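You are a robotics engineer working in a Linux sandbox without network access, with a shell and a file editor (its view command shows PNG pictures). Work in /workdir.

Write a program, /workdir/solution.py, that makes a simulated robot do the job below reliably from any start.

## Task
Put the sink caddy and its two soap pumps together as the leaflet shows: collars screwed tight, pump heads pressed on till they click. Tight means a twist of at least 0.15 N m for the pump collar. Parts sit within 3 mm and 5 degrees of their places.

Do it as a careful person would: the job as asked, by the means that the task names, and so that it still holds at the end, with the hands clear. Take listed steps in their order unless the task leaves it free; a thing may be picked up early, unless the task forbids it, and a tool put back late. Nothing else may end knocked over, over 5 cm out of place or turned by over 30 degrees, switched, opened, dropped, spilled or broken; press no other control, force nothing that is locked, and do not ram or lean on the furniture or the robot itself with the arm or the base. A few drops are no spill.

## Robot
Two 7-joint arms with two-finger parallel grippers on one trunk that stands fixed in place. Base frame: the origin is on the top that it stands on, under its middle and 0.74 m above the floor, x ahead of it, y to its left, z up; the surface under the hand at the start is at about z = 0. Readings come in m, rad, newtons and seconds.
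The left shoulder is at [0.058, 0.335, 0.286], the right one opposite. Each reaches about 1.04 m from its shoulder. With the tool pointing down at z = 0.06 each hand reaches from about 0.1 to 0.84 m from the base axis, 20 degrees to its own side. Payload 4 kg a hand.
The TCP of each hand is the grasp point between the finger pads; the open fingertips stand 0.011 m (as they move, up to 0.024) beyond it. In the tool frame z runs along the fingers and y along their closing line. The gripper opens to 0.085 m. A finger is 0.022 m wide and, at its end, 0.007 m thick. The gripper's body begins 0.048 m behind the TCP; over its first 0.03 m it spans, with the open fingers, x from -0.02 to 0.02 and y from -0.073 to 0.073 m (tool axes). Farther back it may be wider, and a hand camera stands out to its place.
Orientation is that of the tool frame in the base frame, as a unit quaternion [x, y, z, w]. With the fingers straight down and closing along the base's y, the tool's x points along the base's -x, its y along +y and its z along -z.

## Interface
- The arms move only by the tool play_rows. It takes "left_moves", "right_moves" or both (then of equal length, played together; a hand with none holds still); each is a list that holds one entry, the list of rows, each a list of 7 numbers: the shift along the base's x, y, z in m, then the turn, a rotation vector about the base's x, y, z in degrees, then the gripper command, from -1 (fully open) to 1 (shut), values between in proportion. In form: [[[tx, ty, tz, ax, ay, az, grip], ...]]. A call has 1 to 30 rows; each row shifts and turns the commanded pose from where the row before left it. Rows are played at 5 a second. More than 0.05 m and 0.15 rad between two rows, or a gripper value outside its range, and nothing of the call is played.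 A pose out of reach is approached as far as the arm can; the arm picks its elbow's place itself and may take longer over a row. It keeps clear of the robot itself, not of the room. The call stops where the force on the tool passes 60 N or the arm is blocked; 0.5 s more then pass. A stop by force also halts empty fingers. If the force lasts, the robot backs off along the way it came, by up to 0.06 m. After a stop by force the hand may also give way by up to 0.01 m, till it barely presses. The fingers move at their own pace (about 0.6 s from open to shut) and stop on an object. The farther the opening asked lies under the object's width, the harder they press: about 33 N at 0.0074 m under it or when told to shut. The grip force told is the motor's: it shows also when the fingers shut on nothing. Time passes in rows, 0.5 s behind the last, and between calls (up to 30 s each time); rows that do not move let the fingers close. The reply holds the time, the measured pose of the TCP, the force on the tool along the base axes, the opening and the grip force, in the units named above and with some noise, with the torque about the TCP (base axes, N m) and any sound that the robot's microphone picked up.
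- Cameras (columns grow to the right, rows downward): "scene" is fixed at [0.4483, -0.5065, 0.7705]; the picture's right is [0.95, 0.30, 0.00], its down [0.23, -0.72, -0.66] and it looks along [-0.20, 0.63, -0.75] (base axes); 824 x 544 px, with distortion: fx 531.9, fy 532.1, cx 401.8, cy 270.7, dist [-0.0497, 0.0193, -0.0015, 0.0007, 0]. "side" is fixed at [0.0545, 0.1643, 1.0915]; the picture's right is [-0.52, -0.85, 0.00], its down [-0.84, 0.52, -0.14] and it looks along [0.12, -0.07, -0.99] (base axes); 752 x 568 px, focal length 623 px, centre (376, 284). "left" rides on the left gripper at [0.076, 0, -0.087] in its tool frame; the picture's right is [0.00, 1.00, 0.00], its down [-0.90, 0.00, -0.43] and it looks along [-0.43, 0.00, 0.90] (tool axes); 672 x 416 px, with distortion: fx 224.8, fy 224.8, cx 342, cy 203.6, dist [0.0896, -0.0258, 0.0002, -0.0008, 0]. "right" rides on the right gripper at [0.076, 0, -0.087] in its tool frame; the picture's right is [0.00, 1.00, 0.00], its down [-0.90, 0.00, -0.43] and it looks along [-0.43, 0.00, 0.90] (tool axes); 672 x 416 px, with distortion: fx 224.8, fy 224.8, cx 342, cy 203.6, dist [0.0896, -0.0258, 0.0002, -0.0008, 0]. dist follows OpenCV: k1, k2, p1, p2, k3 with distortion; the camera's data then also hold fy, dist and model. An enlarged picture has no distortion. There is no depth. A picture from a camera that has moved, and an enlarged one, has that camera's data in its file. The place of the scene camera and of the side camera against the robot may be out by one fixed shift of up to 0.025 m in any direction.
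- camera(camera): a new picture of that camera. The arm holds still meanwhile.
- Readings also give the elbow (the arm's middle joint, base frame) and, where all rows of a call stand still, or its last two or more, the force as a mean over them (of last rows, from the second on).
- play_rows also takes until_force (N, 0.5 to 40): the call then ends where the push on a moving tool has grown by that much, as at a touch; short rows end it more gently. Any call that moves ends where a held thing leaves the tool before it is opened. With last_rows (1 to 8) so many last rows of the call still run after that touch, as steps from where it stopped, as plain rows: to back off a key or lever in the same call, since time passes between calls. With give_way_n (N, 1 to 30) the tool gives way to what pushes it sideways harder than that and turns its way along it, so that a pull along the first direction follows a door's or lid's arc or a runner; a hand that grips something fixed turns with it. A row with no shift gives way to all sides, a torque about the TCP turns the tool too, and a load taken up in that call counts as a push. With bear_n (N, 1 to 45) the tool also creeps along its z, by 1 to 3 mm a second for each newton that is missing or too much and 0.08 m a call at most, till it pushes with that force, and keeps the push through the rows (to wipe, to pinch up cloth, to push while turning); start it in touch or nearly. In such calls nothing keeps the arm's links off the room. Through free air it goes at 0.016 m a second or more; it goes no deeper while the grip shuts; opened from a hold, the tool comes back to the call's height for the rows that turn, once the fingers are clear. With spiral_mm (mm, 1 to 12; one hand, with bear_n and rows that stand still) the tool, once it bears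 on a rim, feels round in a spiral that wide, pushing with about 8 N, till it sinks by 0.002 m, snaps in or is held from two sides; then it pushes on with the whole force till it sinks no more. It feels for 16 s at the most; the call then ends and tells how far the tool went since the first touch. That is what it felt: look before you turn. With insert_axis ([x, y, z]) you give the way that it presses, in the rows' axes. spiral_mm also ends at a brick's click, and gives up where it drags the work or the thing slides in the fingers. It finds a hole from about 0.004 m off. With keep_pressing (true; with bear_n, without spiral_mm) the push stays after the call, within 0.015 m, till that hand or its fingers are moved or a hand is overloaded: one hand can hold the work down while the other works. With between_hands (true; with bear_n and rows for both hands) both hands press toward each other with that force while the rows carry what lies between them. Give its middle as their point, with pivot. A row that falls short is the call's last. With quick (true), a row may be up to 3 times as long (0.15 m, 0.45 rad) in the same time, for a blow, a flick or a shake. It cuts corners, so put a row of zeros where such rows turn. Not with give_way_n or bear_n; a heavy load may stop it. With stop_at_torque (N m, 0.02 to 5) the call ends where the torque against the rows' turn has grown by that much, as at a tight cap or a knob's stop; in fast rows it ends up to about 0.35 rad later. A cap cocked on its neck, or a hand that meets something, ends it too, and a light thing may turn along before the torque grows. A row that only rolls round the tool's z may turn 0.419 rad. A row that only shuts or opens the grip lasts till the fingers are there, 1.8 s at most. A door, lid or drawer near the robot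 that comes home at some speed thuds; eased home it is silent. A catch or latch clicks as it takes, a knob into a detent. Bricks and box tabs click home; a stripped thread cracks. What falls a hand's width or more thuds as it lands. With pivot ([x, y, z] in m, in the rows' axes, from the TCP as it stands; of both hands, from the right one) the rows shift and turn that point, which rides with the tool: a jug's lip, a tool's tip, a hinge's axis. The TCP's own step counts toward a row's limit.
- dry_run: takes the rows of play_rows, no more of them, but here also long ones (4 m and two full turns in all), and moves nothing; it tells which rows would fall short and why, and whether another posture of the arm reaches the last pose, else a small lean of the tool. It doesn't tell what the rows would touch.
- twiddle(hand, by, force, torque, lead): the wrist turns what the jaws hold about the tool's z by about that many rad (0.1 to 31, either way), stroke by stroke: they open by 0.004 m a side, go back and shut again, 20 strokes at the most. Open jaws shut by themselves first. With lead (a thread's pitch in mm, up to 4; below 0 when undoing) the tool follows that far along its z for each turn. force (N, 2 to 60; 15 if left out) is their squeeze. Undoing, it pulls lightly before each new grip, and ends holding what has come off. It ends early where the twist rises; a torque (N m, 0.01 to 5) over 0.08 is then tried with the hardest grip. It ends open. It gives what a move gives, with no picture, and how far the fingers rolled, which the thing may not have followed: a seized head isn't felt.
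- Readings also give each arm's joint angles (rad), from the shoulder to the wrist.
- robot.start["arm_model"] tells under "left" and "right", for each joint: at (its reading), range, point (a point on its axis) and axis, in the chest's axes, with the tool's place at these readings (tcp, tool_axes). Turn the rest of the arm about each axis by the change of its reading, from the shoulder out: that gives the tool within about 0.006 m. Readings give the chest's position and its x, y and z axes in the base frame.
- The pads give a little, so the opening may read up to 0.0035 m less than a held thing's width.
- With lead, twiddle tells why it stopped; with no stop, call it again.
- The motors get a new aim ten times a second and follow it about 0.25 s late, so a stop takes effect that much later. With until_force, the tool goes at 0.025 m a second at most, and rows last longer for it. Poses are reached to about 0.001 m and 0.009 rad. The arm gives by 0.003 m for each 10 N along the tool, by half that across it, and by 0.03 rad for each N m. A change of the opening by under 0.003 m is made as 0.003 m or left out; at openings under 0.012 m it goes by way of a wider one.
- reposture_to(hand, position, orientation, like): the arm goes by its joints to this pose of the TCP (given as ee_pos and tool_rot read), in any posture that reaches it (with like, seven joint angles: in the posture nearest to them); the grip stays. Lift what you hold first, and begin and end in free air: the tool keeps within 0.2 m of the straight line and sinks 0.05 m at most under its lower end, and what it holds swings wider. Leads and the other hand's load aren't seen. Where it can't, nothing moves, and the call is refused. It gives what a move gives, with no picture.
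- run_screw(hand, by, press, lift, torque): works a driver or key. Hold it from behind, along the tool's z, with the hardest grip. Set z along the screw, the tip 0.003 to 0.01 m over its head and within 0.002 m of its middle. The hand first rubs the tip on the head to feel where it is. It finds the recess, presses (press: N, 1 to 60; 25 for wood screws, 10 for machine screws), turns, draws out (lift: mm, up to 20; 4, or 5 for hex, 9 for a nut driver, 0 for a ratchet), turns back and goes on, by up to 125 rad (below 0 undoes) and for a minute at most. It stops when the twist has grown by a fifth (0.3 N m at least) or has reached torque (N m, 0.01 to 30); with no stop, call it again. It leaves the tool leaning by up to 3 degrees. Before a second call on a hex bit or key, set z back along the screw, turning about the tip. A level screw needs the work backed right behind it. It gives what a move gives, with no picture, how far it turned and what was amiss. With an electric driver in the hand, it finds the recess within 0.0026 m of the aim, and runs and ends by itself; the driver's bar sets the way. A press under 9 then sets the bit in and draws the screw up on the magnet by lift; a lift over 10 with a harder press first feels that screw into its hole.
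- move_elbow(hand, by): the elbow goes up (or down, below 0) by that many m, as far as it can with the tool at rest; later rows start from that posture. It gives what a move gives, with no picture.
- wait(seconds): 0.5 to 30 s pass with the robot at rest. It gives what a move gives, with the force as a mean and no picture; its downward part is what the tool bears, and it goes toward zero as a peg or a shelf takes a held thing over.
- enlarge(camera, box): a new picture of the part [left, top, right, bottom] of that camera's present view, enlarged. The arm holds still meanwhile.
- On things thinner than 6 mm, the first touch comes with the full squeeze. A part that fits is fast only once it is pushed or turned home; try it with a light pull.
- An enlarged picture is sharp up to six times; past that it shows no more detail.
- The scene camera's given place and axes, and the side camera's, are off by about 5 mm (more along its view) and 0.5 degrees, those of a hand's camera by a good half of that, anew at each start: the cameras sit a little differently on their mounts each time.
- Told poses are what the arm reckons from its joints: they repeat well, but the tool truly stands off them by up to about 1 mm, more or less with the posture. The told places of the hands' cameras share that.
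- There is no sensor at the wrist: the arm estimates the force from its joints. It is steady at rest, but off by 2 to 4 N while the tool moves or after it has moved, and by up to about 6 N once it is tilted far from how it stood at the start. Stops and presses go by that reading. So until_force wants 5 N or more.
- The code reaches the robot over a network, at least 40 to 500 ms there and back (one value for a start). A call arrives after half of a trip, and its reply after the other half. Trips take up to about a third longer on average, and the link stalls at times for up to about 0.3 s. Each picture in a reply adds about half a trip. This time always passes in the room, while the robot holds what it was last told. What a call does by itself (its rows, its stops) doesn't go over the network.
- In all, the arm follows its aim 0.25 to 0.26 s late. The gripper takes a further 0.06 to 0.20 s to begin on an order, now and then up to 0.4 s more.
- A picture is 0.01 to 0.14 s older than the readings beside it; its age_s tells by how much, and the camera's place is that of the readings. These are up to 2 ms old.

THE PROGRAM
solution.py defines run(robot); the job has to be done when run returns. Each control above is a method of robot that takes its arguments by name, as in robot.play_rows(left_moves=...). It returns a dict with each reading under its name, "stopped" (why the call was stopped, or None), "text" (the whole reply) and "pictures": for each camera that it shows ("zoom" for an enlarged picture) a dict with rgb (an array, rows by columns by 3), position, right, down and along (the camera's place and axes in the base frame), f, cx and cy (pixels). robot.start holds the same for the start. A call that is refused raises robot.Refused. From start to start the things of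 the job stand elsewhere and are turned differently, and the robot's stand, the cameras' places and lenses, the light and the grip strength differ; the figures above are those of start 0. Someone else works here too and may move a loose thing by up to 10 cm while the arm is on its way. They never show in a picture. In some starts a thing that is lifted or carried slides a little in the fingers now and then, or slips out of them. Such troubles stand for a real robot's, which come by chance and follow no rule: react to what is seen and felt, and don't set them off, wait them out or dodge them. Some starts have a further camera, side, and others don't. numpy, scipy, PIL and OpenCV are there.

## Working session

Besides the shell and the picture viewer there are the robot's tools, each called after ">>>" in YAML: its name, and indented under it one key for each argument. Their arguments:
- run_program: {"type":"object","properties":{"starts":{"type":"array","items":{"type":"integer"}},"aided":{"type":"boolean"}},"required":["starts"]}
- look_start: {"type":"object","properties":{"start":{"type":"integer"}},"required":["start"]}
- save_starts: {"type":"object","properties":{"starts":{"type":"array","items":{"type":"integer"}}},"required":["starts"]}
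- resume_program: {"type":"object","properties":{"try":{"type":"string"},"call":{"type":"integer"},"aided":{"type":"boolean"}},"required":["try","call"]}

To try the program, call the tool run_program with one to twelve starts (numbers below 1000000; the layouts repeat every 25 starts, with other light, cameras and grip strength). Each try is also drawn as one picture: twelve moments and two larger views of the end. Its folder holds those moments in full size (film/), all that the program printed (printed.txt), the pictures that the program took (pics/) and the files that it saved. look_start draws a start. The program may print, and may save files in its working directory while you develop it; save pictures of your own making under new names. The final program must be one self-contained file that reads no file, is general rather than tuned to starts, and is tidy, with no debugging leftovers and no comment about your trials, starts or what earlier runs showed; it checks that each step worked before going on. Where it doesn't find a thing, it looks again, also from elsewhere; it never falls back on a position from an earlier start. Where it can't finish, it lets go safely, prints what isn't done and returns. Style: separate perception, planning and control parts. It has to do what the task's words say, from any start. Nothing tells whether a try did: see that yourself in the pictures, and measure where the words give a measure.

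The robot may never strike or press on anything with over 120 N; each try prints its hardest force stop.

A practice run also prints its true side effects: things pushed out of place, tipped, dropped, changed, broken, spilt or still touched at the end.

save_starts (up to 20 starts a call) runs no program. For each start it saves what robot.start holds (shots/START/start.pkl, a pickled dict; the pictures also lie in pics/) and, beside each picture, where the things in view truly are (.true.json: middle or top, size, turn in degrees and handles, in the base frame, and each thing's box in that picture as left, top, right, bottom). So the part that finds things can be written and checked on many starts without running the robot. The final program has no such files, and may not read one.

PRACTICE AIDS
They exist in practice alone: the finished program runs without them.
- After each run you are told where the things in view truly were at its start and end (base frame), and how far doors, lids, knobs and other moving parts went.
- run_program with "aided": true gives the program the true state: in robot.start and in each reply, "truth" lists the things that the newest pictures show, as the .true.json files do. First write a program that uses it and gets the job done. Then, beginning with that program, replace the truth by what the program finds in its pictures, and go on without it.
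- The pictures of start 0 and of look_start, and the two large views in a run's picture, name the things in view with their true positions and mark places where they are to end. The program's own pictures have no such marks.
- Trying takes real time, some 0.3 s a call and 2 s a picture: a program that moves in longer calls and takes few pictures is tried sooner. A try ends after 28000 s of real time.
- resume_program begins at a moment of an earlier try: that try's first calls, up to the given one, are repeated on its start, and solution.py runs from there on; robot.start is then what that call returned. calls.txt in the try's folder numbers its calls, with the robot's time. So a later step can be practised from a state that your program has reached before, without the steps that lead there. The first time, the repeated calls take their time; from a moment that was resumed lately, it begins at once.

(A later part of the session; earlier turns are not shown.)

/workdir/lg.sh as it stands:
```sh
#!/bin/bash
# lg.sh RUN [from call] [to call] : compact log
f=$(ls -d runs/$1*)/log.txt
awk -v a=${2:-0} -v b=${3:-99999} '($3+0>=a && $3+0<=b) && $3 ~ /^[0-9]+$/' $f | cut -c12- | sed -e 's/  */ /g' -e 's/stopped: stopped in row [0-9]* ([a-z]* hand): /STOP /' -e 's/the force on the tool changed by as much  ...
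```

```bash
cd /workdir; for r in 27 28 31 33 36 30; do echo "== $r"; W=200 ./lg.sh 024_start$r | grep -v "bear_out\|carved\|route\|STEP\|scan\|site" | grep -B3 -A1 "Setback" | cut -c1-135 | sed -e 's/change [-0-9. ]* err/err/' -e 's/PRINT Setback/!!/' | grep -v "^--"; done
```

```text
== 27
 554 935 m140 measure head sup ['0.54', '0.53'] err 1.1 -1.2 1.6 yaw 54.2 tilt 0.1/0
 554 935 m141 measure head sup ['0.58'] err 1.5 -0.4 0.1 yaw 57.3 tilt 0.1/0
 558 943 STOP touch {'until_force': 8} [ 0.3701 -0.5726 0.0349] F [-0.1, 0.4, 1.9]
 558 943 !!: the fingers met something beside the head.
 560 946 dock get head right [ 0.2248 -0.581 -0.0003] tilt 0 cost 1.1
 612 1021 m151 measure head sup ['0.30'] change 2.2 -1.2 0.2 0.0 -0.0 -3.0 true tilt 27 centre err [9.2278 2.4788 4.7077]
 615 1024 m152 measure head sup ['0.31', '0.23'] change 0.1 0.0 -0.1 0.0 -0.0 0.1 true tilt 27 centre err [9.1055 2.4616 4.5931]
 615 1024 m153 measure head sup ['0.26'] change -0.2 -0.4 -0.1 0.0 -0.0 1.1 true tilt 27 centre err [9.4624 2.8782 4.6025]
 615 1024 !!: the head is not where it was.
 627 1045 dock get head right [ 0.3685 -0.5719 0.0003] tilt -0 cost 2.3
 723 1184 m180 measure_held head sup ['0.50'] change -0.1 0.0 0.2 0.0 0.0 0.3 true tilt 24 centre err [-12.115 -1.6187 4.7544]
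 723 1184 m181 measure_held head sup ['0.49'] change 0.1 0.0 0.1 0.0 -0.8 0.5 true tilt 24 centre err [-11.8522 -1.6158 4.9385]
 725 1190 STOP touch {'until_force': 6.0} [ 0.1714 -0.5904 0.0286] F [-1.4, -0.1, 0.2]
 728 1194 !!: the head for the green bottle does not go in.
 729 1197 dock get head right [ 0.17 -0.59 0. ] tilt 0 cost 1.6
== 28
 468 757 m119 measure collar sup ['0.53', '0.70'] err 0.1 -0.3 -0.1 yaw 0.0 tilt 0.0/0
 473 764 SHUT right play_rows 0.0488 0.0 [0.0537 0.1142 0.0322] [0.0537 0.1141 0.0321] [0.6, -0.1, 1.3] t: 764.3
 473 764 grip collar 0.0000
 473 764 !!: the fingers did not close on the collar.
 477 770 dock get collar right [ 0.0541 0.1137 -0.0001] tilt 0 cost 2.6
 480 773 m120 measure collar sup ['0.10'] err 51.4 -76.0 -0.2 yaw 0.0 tilt 0.0/0
 480 773 !!: the collar is not where it was.
 485 779 dock get collar right [0.0029 0.1886 0.0007] tilt 0 cost 0.6
== 31
 221 344 confirm spring for the amber bottle [0. 0. 0.] yaw 0.0
 222 345 dock get spring right [ 0.4221 -0.3291 0.0006] tilt -15 cost 2.5
 226 352 m070 measure spring sup ['0.15'] err 168.2 215.7 -81.1 yaw 0.0 tilt 0.0/0
 226 352 !!: the spring is not where it was.
 276 420 dock get spring right [ 0.4716 -0.8911 -0.0001] tilt 15 cost 0.4
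 464 780 m129 measure collar sup ['0.77', '0.75'] err -0.3 -0.6 -0.5 yaw 0.0 tilt 0.1/0
 469 789 SHUT right play_rows 0.0484 0.0 [ 0.0283 -0.4323 0.0322] [ 0.0283 -0.4323 0.0321] [-0.1, 2.2, -1.3] t: 788.7
 469 789 grip collar 0.0000
 469 789 !!: the fingers did not close on the collar.
 473 795 dock get collar right [ 0.0307 -0.4217 -0.0005] tilt -45 cost 3.5
 476 798 m130 measure collar sup ['0.11'] err 42.8 -41.7 -0.1 yaw 0.0 tilt 0.1/0
 476 798 !!: the collar is not where it was.
 481 805 dock get collar right [-0.0113 -0.3768 -0.0002] tilt -45 cost 2.2
 606 1077 m150 measure head sup ['0.55'] err 0.4 0.1 -0.7 yaw 105.1 tilt 0.0/0
 609 1081 m151 measure head sup ['0.52', '0.64'] err 1.0 0.4 0.4 yaw 105.2 tilt 0.0/0
 613 1088 STOP touch {'until_force': 8} [ 0.2152 -0.4403 0.0384] F [1.2, 2.8, 1.6]
 613 1088 !!: the fingers met something beside the head.
 615 1091 dock get head right [ 0.2072 -0.4421 0.0004] tilt 15 cost 5.8
 618 1102 m152 measure head sup ['0.19'] err 1.8 2.5 0.4 yaw 111.5 tilt 0.0/0
 618 1102 !!: the head is not where it was.
 623 1115 dock get head left [ 0.2062 -0.453 0.0003] tilt 30 cost 1.8
== 33
 565 930 grip head 0.0256
 567 932 dock put head right [ 0.1583 -0.0897 0.1471] tilt 15 cost 1.8
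 572 939 m117 measure plunger sup ['0.13'] err -7.0 -3.3 -1.1 yaw 0.0 tilt 0.7/0
 572 939 !!: the plunger is not where it was.
 576 942 dock put head right [ 0.1595 -0.0888 0.1476] tilt 15 cost 3.9
== 36
 80 109 grip caddy 0.0799
 82 113 SHUT right play_rows 0.0799 0.0 [0.2268 0.1983 0.0302] [0.2265 0.1979 0.1572] [-1.3, 0.8, -1.2] t: 112.7
 82 113 STOP the held thing left the tool; the commanded pose is now the {} [0.2265 0.1979 0.1572] F [-1.3, 0.8, -1.2]
 82 113 !!: the caddy slipped out of the right hand.
 88 121 dock get caddy right [ 0.2325 0.2068 -0.0003] tilt -0 cost 0.0
 99 141 grip caddy 0.0799
 101 144 SHUT right play_rows 0.0799 0.0 [0.2328 0.2061 0.028 ] [0.2323 0.2072 0.1384] [-1.2, -0.5, 0.3] t: 144.2
 101 144 STOP the held thing left the tool; the commanded pose is now the {} [0.2323 0.2072 0.1384] F [-1.2, -0.5, 0.3]
 101 144 !!: the caddy slipped out of the right hand.
 107 153 dock get caddy right [ 0.2327 0.2105 -0.0004] tilt -0 cost 0.0
 710 1288 dock put cup right [ 0.3793 -0.1104 0.0214] tilt 0 cost 1.9
 711 1290 SHUT right play_rows 0.052 0.0029 [0.2001 0.1609 0.1908] [0.43 0.0384 0.1866] [-1.0, 0.2, 0.1] t: 1290.3
 711 1290 STOP the held thing left the tool; the commanded pose is now the {} [0.43 0.0384 0.1866] F [-1.0, 0.2, 0.1]
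 711 1290 !!: the cup slipped out of the right hand.
 716 1302 dock get cup right [ 0.4095 0.0743 -0.0002] tilt -0 cost 0.1
== 30
 132 164 dock put green bottle right [0.3627 0.2256 0.0083] tilt -0 cost 0.2
 133 166 HEARD ['heard: thud']
 133 166 STOP the held thing left the tool; the commanded pose is now the {} [0.0993 0.154 0.2764] F [0.3, -0.4, -0.5]
 133 166 !!: the green bottle slipped out of the right hand.
 134 169 SHUT right wait 0.0317 0.0 [0.0993 0.154 0.2764] [0.0993 0.154 0.2764] [0.9, -0.1, -0.3] t: 168.9
```

```bash
cd /workdir; ls; wc -l src/*.py
```

```text
camlib.py
dev
devlib.py
devlib2.py
e1.py
e2.py
e3.py
e4.py
e5.py
e6.py
e7.py
kin.py
lay.py
lg.sh
mk.sh
mont.py
pics
runs
shots
solution.py
src
start0
tmp
    13 src/00_head.py
   157 src/10_geometry.py
   258 src/20_shapes.py
   103 src/30_world.py
   230 src/40_pictures.py
   218 src/45_matching.py
    64 src/47_search.py
   189 src/50_eyes.py
   373 src/60_planning.py
   167 src/62_leaflet.py
    63 src/65_views.py
   156 src/70_control.py
   277 src/73_handling.py
   235 src/75_job.py
  2503 total
```

```bash
cd /workdir; cat src/00_head.py src/10_geometry.py src/20_shapes.py src/30_world.py
```

```text
import contextlib
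import copy
import functools
import itertools
import math

import cv2
import numpy as np
from scipy import ndimage, spatial
from scipy.sparse import csgraph
from scipy.spatial.transform import Rotation


# ======================================================================================
# Geometry
# ======================================================================================

UP = np.array([0.0, 0.0, 1.0])
FINGERS_DOWN = np.diag([-1.0, 1.0, -1.0])


def turn(axis, angle):
    """Rotation matrices about one axis by one angle or by an array of angles."""
    return Rotation.from_rotvec(np.multiply.outer(angle, np.asarray(axis, float))).as_matrix()


def heading(angle):
    return np.array([math.cos(angle), math.sin(angle), 0.0])


def wrap(angle, period=2 * math.pi):
    return (angle + period / 2) % period - period / 2


def unit(v):
    return v / np.maximum(np.linalg.norm(v, axis=-1, keepdims=True), 1e-12)


class Pose:
    """A rigid transform: rotation matrix R and position p."""

    def __init__(self, p=(0.0, 0.0, 0.0), R=None):
        self.p = np.array(p, float)
        self.R = np.eye(3) if R is None else np.array(R, float)

    def __matmul__(self, other):
        return Pose(self.p + self.R @ other.p, self.R @ other.R)

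    def inverse(self):
        return Pose(-self.R.T @ self.p, self.R.T)

    def apply(self, points):
        return np.asarray(points, float) @ self.R.T + self.p

    def shifted(self, shift):
        return Pose(self.p + shift, self.R)

    def raised(self, height):
        return self.shifted(UP * height)

    def spun(self, angle):
        """Turned about its own z axis."""
        return Pose(self.p, self.R @ turn(UP, angle))

    def step_to(self, other):
        """The shift and the rotation vector that lead to the other pose."""
        return other.p - self.p, Rotation.from_matrix(other.R @ self.R.T).as_rotvec()

    @property
    def yaw(self):
        return math.atan2(self.R[1, 0] - self.R[0, 1], self.R[0, 0] + self.R[1, 1])

    @property
    def lean(self):
        return math.acos(np.clip(self.R[2, 2], -1, 1))


def upright(p, yaw=0.0):
    return Pose(p, turn(UP, yaw))


def tool_axes(camera_side, pitch=0.0):
    """Fingers down with the camera toward `camera_side`; a pitch over 0 leans the wrist that way."""
    return turn(UP, camera_side + math.pi) @ FINGERS_DOWN @ turn([0, 1, 0], -pitch)


# ======================================================================================
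# Arm kinematics
# ======================================================================================

class Kinematics:
    """One arm, built from the robot's own description; works on batches of poses."""

    STRAIGHTEST_ELBOW = 0.3

    def __init__(self, start, side):
        model = start["arm_model"][side]
        chest = Pose(start["chest position"], np.array(start["chest axes"]).T)
        self.at = np.array(model["at"])
        self.limits = np.array(model["range"])
        self.points = chest.apply(model["point"])
        self.axes = unit(np.array(model["axis"]) @ chest.R.T)
        self.tcp = Pose(start[side + "_ee_pos"], Rotation.from_quat(start[side + "_tool_rot"]).as_matrix())
        self.shoulder = np.array([*self.points[0, :2], self.points[1, 2]])
        self.upper = np.linalg.norm(self.points[3] - self.points[1])
        self.fore = np.linalg.norm(self.points[5] - self.points[3])
        self.hand = np.linalg.norm(self.tcp.p - self.points[5])
        self.rest = self.forward(np.array([[0, 0.5, 0, 1.3, 0, math.pi - 1.8, 0]]))

    def forward(self, q):
        """Tool positions, tool axes, joint points and joint axes for rows of joint angles."""
        R, p = np.tile(np.eye(3), (len(q), 1, 1)), np.zeros((len(q), 3))
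        points, axes = [], []
        for j in range(7):
            points.append(p + R @ self.points[j])
            axes.append(R @ self.axes[j])
            R = R @ turn(self.axes[j], q[:, j] - self.at[j])
            p = points[-1] - R @ self.points[j]
        return p + R @ self.tcp.p, R @ self.tcp.R, np.stack(points, 1), np.stack(axes, 1)

    def _guess(self, p, R):
        """Joint angles of an arm without offsets whose elbow stands straight up."""
        _, rest_R, rest_points, rest_axes = (x[0] for x in self.rest)
        reach = p - R[:, :, 2] * self.hand - self.shoulder
        span = np.clip(np.linalg.norm(reach, axis=1), self.upper - self.fore + 0.02, self.upper + self.fore - 0.004)
        q = np.zeros((len(p), 7))
        ahead = rest_points[5] - self.shoulder
        azimuth = np.arctan2(reach[:, 1], reach[:, 0]) - math.atan2(ahead[1], ahead[0])
        q[:, 0] = wrap(azimuth * rest_axes[0, 2])
        q[:, 3] = np.arccos((span ** 2 - self.upper ** 2 - self.fore ** 2) / (2 * self.upper * self.fore))
        q[:, 1] = (np.arctan2(np.hypot(reach[:, 0], reach[:, 1]), reach[:, 2])
                   - np.arctan2(self.fore * np.sin(q[:, 3]), self.upper + self.fore * np.cos(q[:, 3])))
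        _, straight, _, axes = self.forward(q)
        frame = np.stack([np.cross(axes[:, 5], axes[:, 4]), axes[:, 5], axes[:, 4]], 2)
        M = frame.transpose(0, 2, 1) @ R @ straight.transpose(0, 2, 1) @ frame
        q[:, 4] = np.arctan2(M[:, 1, 2], M[:, 0, 2])
        q[:, 5] = np.arccos(np.clip(M[:, 2, 2], -1, 1))
        q[:, 6] = np.arctan2(M[:, 2, 1], -M[:, 2, 0]) * np.sign(np.sum(axes[:, 4] * axes[:, 6], 1))
        return q

    def _approach(self, q, p, R, free):
        """Moves the free joints by the least step toward these tool poses; gives the error before it."""
        at, axes_now, points, axes = self.forward(q)
        error = np.c_[p - at, Rotation.from_matrix(R @ axes_now.transpose(0, 2, 1)).as_rotvec()]
        J = np.concatenate([np.cross(axes, at[:, None] - points), axes], 2)[:, free]
        step = np.linalg.solve(J @ J.transpose(0, 2, 1) + 1e-5 * np.eye(len(free)), J @ error[..., None])
        q[:, free] += np.clip(step[..., 0], -0.3, 0.3)
        return np.linalg.norm(error, axis=1)

    def inverse(self, p, R):
        """Elbow-up joint angles for tool poses, and their room to the joint limits (under 0: no reach)."""
        q = self._guess(p, R)
        for _ in range(5):
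            error = self._approach(q, p, R, [0, 1, 3, 4, 5, 6])
        q = wrap(q)
        room = np.minimum(q - self.limits[:, 0], self.limits[:, 1] - q)
        room[:, 3] = np.minimum(room[:, 3], q[:, 3] - self.STRAIGHTEST_ELBOW)
        return q, np.where(error < 0.002, room.min(1), -1.0)

    def drift(self, path):
        """How far the joints would stray from a path of joint angles if only the tool were led along it."""
        q, strayed = path[:1].copy(), 0.0
        for wanted, p, R in zip(path, *self.forward(path)[:2]):
            self._approach(q, p[None], R[None], list(range(7)))
            strayed = np.abs(q[0] - wanted).max()
        return strayed

    def solve(self, pose):
        q, room = self.inverse(pose.p[None], pose.R[None])
        return q[0], room[0]


# ======================================================================================
# Shapes of the parts and of the robot
# ======================================================================================

BALL = unit(np.array([step for step in itertools.product((-1, 0, 1), repeat=3) if any(step)], float))
FOOT, SIDE, TOP = (0, 0, -1), (1, 0, 0), (0, 0, 1)


def outside(*excess):
    """Signed distance to a convex solid, from the distances past each of its bounds."""
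    return np.sqrt(sum(np.maximum(e, 0) ** 2 for e in excess)) + np.minimum(functools.reduce(np.maximum, excess), 0)


def stations(length, spacing):
    """Evenly spread shares of a line of this length."""
    count = max(2, round(length / spacing))
    return (np.arange(count) + 0.5) / count


class Drum:
    """A round section about the z axis, whose radius goes from `radius` at its foot to `top`."""

    def __init__(self, low, high, radius, top=None):
        self.low, self.high, self.radius, self.top = low, high, radius, top or radius
        self.taper = (self.radius - self.top) / (high - low)

    def distance(self, p):
        radius = self.radius - self.taper * np.clip(p[..., 2] - self.low, 0, self.high - self.low)
        return outside((np.hypot(p[..., 0], p[..., 1]) - radius) / math.hypot(1, self.taper),
                       np.abs(p[..., 2] - (self.low + self.high) / 2) - (self.high - self.low) / 2)

    def ring(self, angles, share):
        radius = self.radius + share * (self.top - self.radius)
        return np.stack(np.broadcast_arrays(radius * np.cos(angles), radius * np.sin(angles),
                                            self.low + share * (self.high - self.low)), -1)

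    def corners(self, count=8):
        shares = np.linspace(0, 1, 2 + int((self.high - self.low) / 0.025))
        return self.ring(np.arange(count)[:, None] * 2 * math.pi / count, shares).reshape(-1, 3)

    def hull(self):
        return self.corners(24)

    def lines(self, eye, spacing, hollow=False):
        """Points, directions and crispness along the lines that the solid can show to an eye."""
        for share, radius in ((0, self.radius), (1, self.top)):
            angles = 2 * math.pi * stations(2 * math.pi * radius, min(spacing, radius / 2))
            yield self.ring(angles, share), np.c_[-np.sin(angles), np.cos(angles), 0 * angles], 1 + hollow * share
        grazing = (self.radius - self.taper * (eye[2] - self.low)) / max(math.hypot(*eye[:2]), 1e-9)
        if abs(grazing) < 0.98 and not hollow:
            for side in (-1, 1):
                angle = math.atan2(eye[1], eye[0]) + side * math.acos(grazing)
                yield (self.ring(angle, stations(self.high - self.low, spacing)),
                       unit(self.ring(angle, 1) - self.ring(angle, 0)), 1)


class Block:
    """A box between two opposite corners, with its edges rounded by `rounding`."""

    def __init__(self, low, high, rounding=0.0):
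        self.low, self.high, self.rounding = np.array(low, float), np.array(high, float), rounding
        self.middle, self.half = (self.low + self.high) / 2, (self.high - self.low) / 2 - rounding

    def distance(self, p):
        return outside(*(np.abs(p[..., k] - self.middle[k]) - self.half[k] for k in range(3))) - self.rounding

    def hull(self):
        return (self.middle + self.half * np.sign(BALL[np.all(BALL != 0, 1), None]) + self.rounding * BALL).reshape(-1, 3)

    def corners(self):
        steps = [np.linspace(a, b, 2 + int((b - a) / 0.03)) for a, b in zip(self.low, self.high)]
        grid = np.stack(np.meshgrid(*steps), -1).reshape(-1, 3)
        return grid[((grid == self.low) | (grid == self.high)).sum(1) >= 2]

    def lines(self, eye, spacing, hollow=False):
        for axis, along in enumerate(np.eye(3)):
            for signs in ((1, 1), (1, -1), (-1, 1), (-1, -1)):
                corner = np.insert(np.array(signs, float), axis, 0)
                core = self.middle + corner * self.half
                toward = (eye - core) * np.abs(corner)
                normal = unit(np.cross(along, toward))
                normal = normal * np.sign(normal @ corner) + toward * self.rounding / (toward @ toward)
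                grazed = np.all(normal * corner >= 0)
                shares = 2 * stations(2 * self.half[axis], spacing) - 1
                points = core + self.rounding * unit(normal if grazed else corner) + np.outer(shares, along * self.half)
                yield points, along, 1 + (hollow and corner[2] > 0) if grazed or not self.rounding else 0


class Placed:
    """A solid moved to a pose."""

    def __init__(self, solid, pose):
        self.solid, self.pose = solid, pose

    def distance(self, p):
        return self.solid.distance((p - self.pose.p) @ self.pose.R)

    def hull(self):
        return self.pose.apply(self.solid.hull())

    def corners(self):
        return self.pose.apply(self.solid.corners())

    def lines(self, eye, spacing, hollow=False):
        for points, along, crispness in self.solid.lines(self.pose.inverse().apply(eye), spacing, hollow):
            yield self.pose.apply(points), along @ self.pose.R.T, crispness


def turned(*profile):
    """The drums of a turned form, from (height, radius) pairs in millimetres."""
    return [Drum(a[0] / 1000, b[0] / 1000, a[1] / 1000, b[1] / 1000) for a, b in zip(profile, profile[1:]) if b[0] > a[0]]


class Shape:
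    """A kind of part, standing on the origin of its own frame.

    `pieces` gives its solids by colour and `hollows` what is cut out of them. `repeats` is how often it
    looks the same in one turn about z (0: it is round). The fingers take it across `width`, reaching
    down to one of the heights in `holds`. It can lie on the table with one of `undersides` pointing down.
    """

    def __init__(self, name, pieces, hollows=(), repeats=0, width=None, holds=(), undersides=(FOOT,)):
        self.name, self.hollows, self.repeats, self.width, self.holds = name, hollows, repeats, width, holds
        self.undersides = undersides
        self.solids = [solid for solids in pieces.values() for solid in solids]
        self.colours = [colour for colour, solids in pieces.items() for _ in solids]
        self.hulls = [solid.hull() for solid in self.solids]
        self.corners = np.unique(np.concatenate([solid.corners() for solid in self.solids]).round(5), axis=0)
        self.height = self.corners[:, 2].max()
        self.middle = UP * self.height / 2
        self.extent = np.linalg.norm(self.corners - self.middle, axis=1).max() + 0.002

    def distance(self, p):
        return functools.reduce(np.minimum, (solid.distance(p) for solid in self.solids))

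    def contains(self, p, depth=0.0002):
        inside = self.distance(p) < -depth
        for hollow in self.hollows:
            inside[inside] = hollow.distance(p[inside] - UP * depth) > depth
        return inside

    def turns(self, count=36):
        """The turns about z that leave the part looking the same."""
        return np.arange(self.repeats or count) * 2 * math.pi / (self.repeats or count)

    def rests(self):
        """The poses in which it rests on the table with its middle over the origin."""
        turns = [Rotation.align_vectors([-UP], [down])[0].as_matrix() for down in self.undersides]
        return [Pose([*-(R @ self.middle)[:2], -(np.concatenate(self.hulls) @ R[2]).min()], R) for R in turns]

    def flesh(self):
        """For each colour, a few points spread through the pieces of that colour that no other colour covers."""
        points = np.random.default_rng(0).uniform(self.corners.min(0), self.corners.max(0), (20000, 3))
        within = {colour: np.min([s.distance(points) for s, c in zip(self.solids, self.colours) if c == colour], 0)
                  for colour in self.colours}
        covered = np.sum([distance < 0.006 for distance in within.values()], 0) > 1
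        flesh = {colour: points[(distance < -0.0015) & ~covered][:12] for colour, distance in within.items()}
        return {colour: points for colour, points in flesh.items() if len(points)}


class Group(Shape):
    """Several shapes that stand together, each at its pose."""

    def __init__(self, members, repeats):
        self.members, pieces = members, {}
        for shape, pose in members:
            for colour, solid in zip(shape.colours, shape.solids):
                pieces.setdefault(colour, []).append(Placed(solid, pose))
        hollows = [Placed(hollow, pose) for shape, pose in members for hollow in shape.hollows]
        super().__init__(members[0][0].name, pieces, hollows, repeats=repeats)

    def contains(self, p, depth=0.0002):
        return np.any([shape.contains((p - pose.p) @ pose.R, depth) for shape, pose in self.members], 0)


def bottle(colour):
    body = Block((-0.0261, -0.0261, 0), (0.0261, 0.0261, 0.086), 0.0045)
    return Shape(colour + " bottle", {colour: [body, *turned((86, 12), (92, 12), (93, 13.1), (103, 13.1), (104, 12))]},
                 turned((70, 9.7), (104, 9.7)), repeats=4, width=0.052, holds=(0.060, 0.048), undersides=(FOOT, SIDE))


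POCKET = 0.076
CADDY = Shape("caddy", {"grey": [Block((-0.116, -0.04, 0), (0.116, 0.04, 0.036), 0.004)]},
              [Block((x - 0.027, -0.027, 0.008), (x + 0.027, 0.027, 0.036)) for x in (-POCKET, POCKET)]
              + turned((8, 27), (36, 27)), repeats=2, width=0.08, holds=(0.008,))
AMBER_BOTTLE = bottle("amber")
GREEN_BOTTLE = bottle("green")
BARREL = Shape("barrel", {"white": turned((0, 2.55), (55, 2.55), (62, 8.7), (94.5, 8.7), (94.5, 12.5), (96.6, 12.5),
                                          (96.6, 8.65), (107.3, 8.65))},
               turned((64, 6.6), (107.3, 6.6)), width=0.0175, holds=(0.099,), undersides=((1, 0, -0.105),))
SPRING = Shape("spring", {"steel": turned((0, 5.8), (25.5, 5.8))}, turned((0, 5), (25.5, 5)),
               width=0.012, holds=(0.014,), undersides=(FOOT, SIDE))
PLUNGER = Shape("plunger", {"white": turned((0, 6.2), (11.8, 6.2)), "black": turned((11.8, 4), (53.4, 4), (54.3, 3.1))},
                width=0.008, holds=(0.030, 0.039), undersides=(FOOT, (1, 0, 0.05)))
COLLAR = Shape("collar", {"black": turned((0, 16.6), (16, 16.6), (16, 16.2), (26.3, 16.2), (30, 14))},
               turned((0, 14), (28, 14), (28, 4.65), (30, 4.65)), width=0.033, holds=(0.008,), undersides=(FOOT, SIDE, TOP))
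HEAD = Shape("head", {"black": [*turned((0, 11), (11.5, 11), (15.6, 13), (22, 13), (23.7, 11.55)),
                                Block((0.008, -0.0039, 0.0154), (0.04, 0.0039, 0.0222), 0.0012)]},
             turned((0, 4.2), (11, 4.2)), repeats=1, width=0.026, holds=(0.004,),
             undersides=(FOOT, TOP, (0.23, 0.97, -0.13), (0.23, -0.97, -0.13)))
CUP = Shape("cup", {"mirror": turned((0, 26), (47.6, 26))}, turned((2, 24.2), (47.6, 24.2)),
            width=0.052, holds=(0.035, 0.02), undersides=(FOOT, SIDE, TOP))
BRUSH = Shape("brush", {"wood": turned((0, 21.4), (28, 18.6), (28, 21), (37.2, 21), (43.8, 10.8), (56.2, 10.8),
                                       (63.3, 16.5), (72.5, 16.5), (80, 12))},
              width=0.0325, holds=(0.058,), undersides=(FOOT, (1, 0, 0.05)))
STAND = Shape("stand", {"wood": [Block((-0.09, -0.03, 0), (0.09, 0.03, 0.01)), Block((0, -0.022, 0), (0.088, 0.022, 0.076)),
                                 Block((-0.084, -0.022, 0), (-0.004, 0.022, 0.024))]}, repeats=1)
STAND_SEATS = [(BARREL, Pose((0.022, 0, 0.018))), (BARREL, Pose((0.0665, 0, 0.018))),
               (PLUNGER, Pose((-0.0245, 0, 0.014))), (PLUNGER, Pose((-0.0645, 0, 0.014)))]
FULL_STAND = Group([(STAND, Pose()), *STAND_SEATS], repeats=1)

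WIDEST_OPENING = 0.085
FINGERTIP_BALLS = 10
PAD_EDGES = np.array([
    [(11, 49.0, -25.5), (11, 49.0, 4.5)], [(11, 44.0, -25.5), (11, 44.0, 4.5)], [(11, 42.5, -25.5), (11, 42.5, 4.5)],
    [(-11, 42.5, -23.0), (-11, 42.5, 4.5)], [(-5, 42.5, 11.0), (5, 42.5, 11.0)], [(10, 42.5, -26.5), (-2, 42.5, -26.5)],
    [(11, 44.2, -26.5), (11, 48.6, -26.5)], [(11, 43.0, 7.45), (11, 48.0, 7.45)]]) / 1000


def fingertip(opening):
    """How far the fingertips stand beyond the TCP at this opening."""
    return 0.0244 - 0.057 * (1 - math.sqrt(1 - ((opening / 2 - 0.006) / 0.057) ** 2))


def hand_balls(opening):
    """Balls (x, y, z, radius, least gap) in the tool frame that cover the hand, the fingertips first."""
    tip, y = fingertip(opening), opening / 2
    elbow = (0.060 + 0.08 * opening, -0.063 - 0.34 * opening)
    ends, balls = [], [(0, 0, -0.069, 0.02, 0.003), (0, 0, -0.115, 0.04, 0.006), (0.08, 0, -0.099, 0.024, 0.006),
                       (0.05, 0, -0.11, 0.02, 0.006), (-0.046, 0, -0.105, 0.024, 0.004)]
    balls += [(0, 0, z, 0.045, 0.008) for z in (-0.15, -0.19, -0.23, -0.27)]
    for side in (-1, 1):
        ends += [(x, side * (y + 0.0035), tip - 0.0035, 0.0035, 0.0007) for x in (-0.0075, 0, 0.0075)]
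        balls += [(0, side * 0.025, -0.08, 0.02, 0.003), (0.06, side * 0.025, -0.153, 0.026, 0.006)]
        for x in (-1, 1):
            ends += [(x * 0.005, side * (y + 0.007), tip - 0.013, 0.007, 0.001)]
            balls += [(x * 0.005, side * (y + 0.007), tip - back, 0.007, 0.001) for back in (0.023, 0.033)]
            balls += [(x * 0.01, side * (y + 0.02), tip - 0.046, 0.012, 0.002),
                      (x * 0.008, side * (y / 2 + 0.01), -0.045, 0.012, 0.002),
                      (x * 0.008, side * (y + 0.02 + elbow[0]) / 2, (tip - 0.046 + elbow[1]) / 2, 0.012, 0.002),
                      (x * 0.008, side * (elbow[0] - 0.003), elbow[1], 0.012, 0.002)]
    return np.array(ends + balls)


def rod_distance(p, a, b):
    """Distance to the line from a to b."""
    a, along = np.asarray(a, float), np.subtract(b, a)
    share = np.clip((p - a) @ along / (along @ along), 0, 1)
    return np.linalg.norm(p - a - share[..., None] * along, axis=-1)


TRUNK = Shape("trunk", {"grey": [Drum(0, 0.085, 0.05), Block((-0.115, -0.03, 0.08), (0.07, 0.03, 0.13))]})
MAST = ((0, 0, 0.1), (-0.215, 0, 1.0), 0.018)
LINK_RADIUS = 0.047


# ======================================================================================
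# What is known of the room
# ======================================================================================

class Part:
    """One thing, on the table or in its `carrier`. While it is not `known`, `pose` is where it last was."""

    def __init__(self, shape, pose=None, carrier=None):
        self.shape, self.carrier = shape, carrier
        self.pose, self.known = pose or Pose(), pose is not None

    @property
    def middle(self):
        return self.pose.apply(self.shape.middle)

    @property
    def top(self):
        return self.pose.apply(UP * self.shape.height)

    @property
    def corners(self):
        return self.pose.apply(self.shape.corners)

    @property
    def carriers(self):
        """What it sits in, what that sits in, and so on down to the table."""
        return [self.carrier, *self.carrier.carriers] if self.carrier else []

    @property
    def exposed(self):
        """Its corners that stand out of its carriers."""
        corners = self.corners
        for carrier in self.carriers:
            corners = corners[carrier.distance(corners) > -0.001]
        return corners

    def distance(self, points):
        return self.shape.distance((points - self.pose.p) @ self.pose.R)


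class World:
    """The parts, the robot's fixed body and a map of whatever else stands around."""

    def __init__(self, shoulders, room, parts=()):
        self.shoulders, self.room, self.parts = shoulders, room, list(parts)

    def of_shape(self, shape):
        return [part for part in self.parts if part.shape is shape]

    @property
    def placed(self):
        return [part for part in self.parts if part.known]

    def family(self, part):
        """A part and all that it carries."""
        return [part, *(rider for rider in self.parts if part in rider.carriers)]

    def move(self, part, pose):
        """Notes that a part, with all that it carries, is at this pose."""
        change = pose @ part.pose.inverse()
        for member in self.family(part):
            member.pose, member.known = pose if member is part else change @ member.pose, True

    def lose(self, part):
        for member in self.family(part):
            member.known = False

    def detach(self, part):
        """Notes that a part has left its carrier for an unknown place."""
        part.carrier = None
        self.lose(part)

    def with_riders(self, part):
        """The shape of a part together with all that it carries."""
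        members = [(member.shape, part.pose.inverse() @ member.pose) for member in self.family(part)]
        return Group(members, repeats=1) if len(members) > 1 else part.shape

    def robot_distance(self, points):
        distances = [TRUNK.distance(points), rod_distance(points, *MAST[:2]) - MAST[2]]
        for shoulder in self.shoulders:
            distances.append(rod_distance(points, shoulder * [1, 1, 0], shoulder) - LINK_RADIUS)
            distances.append(np.linalg.norm(points - shoulder, axis=-1) - 0.075)
        return np.minimum.reduce(distances)

    def part_distance(self, points, ignore=(), within=0.1):
        """Distance to the nearest part; exact where it is under `within`."""
        nearest = np.full(points.shape[:-1], within)
        low = np.flatnonzero(points[..., 2] < 0.2 + within)
        flat, near_table = nearest.reshape(-1), points.reshape(-1, 3)[low]
        for part in self.placed:
            if part in ignore:
                continue
            offset = near_table - part.middle
            close = np.einsum("ij,ij->i", offset, offset) < (part.shape.extent + within) ** 2
            flat[low[close]] = np.minimum(flat[low[close]], part.distance(near_table[close]))
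        return nearest

    def distance(self, points, ignore=()):
        """Distance to the nearest obstacle other than the table, less a margin for what is known roughly."""
        return np.minimum.reduce([self.part_distance(points, ignore), self.robot_distance(points) - 0.006,
                                  self.room.distance(points) - 0.004])
```

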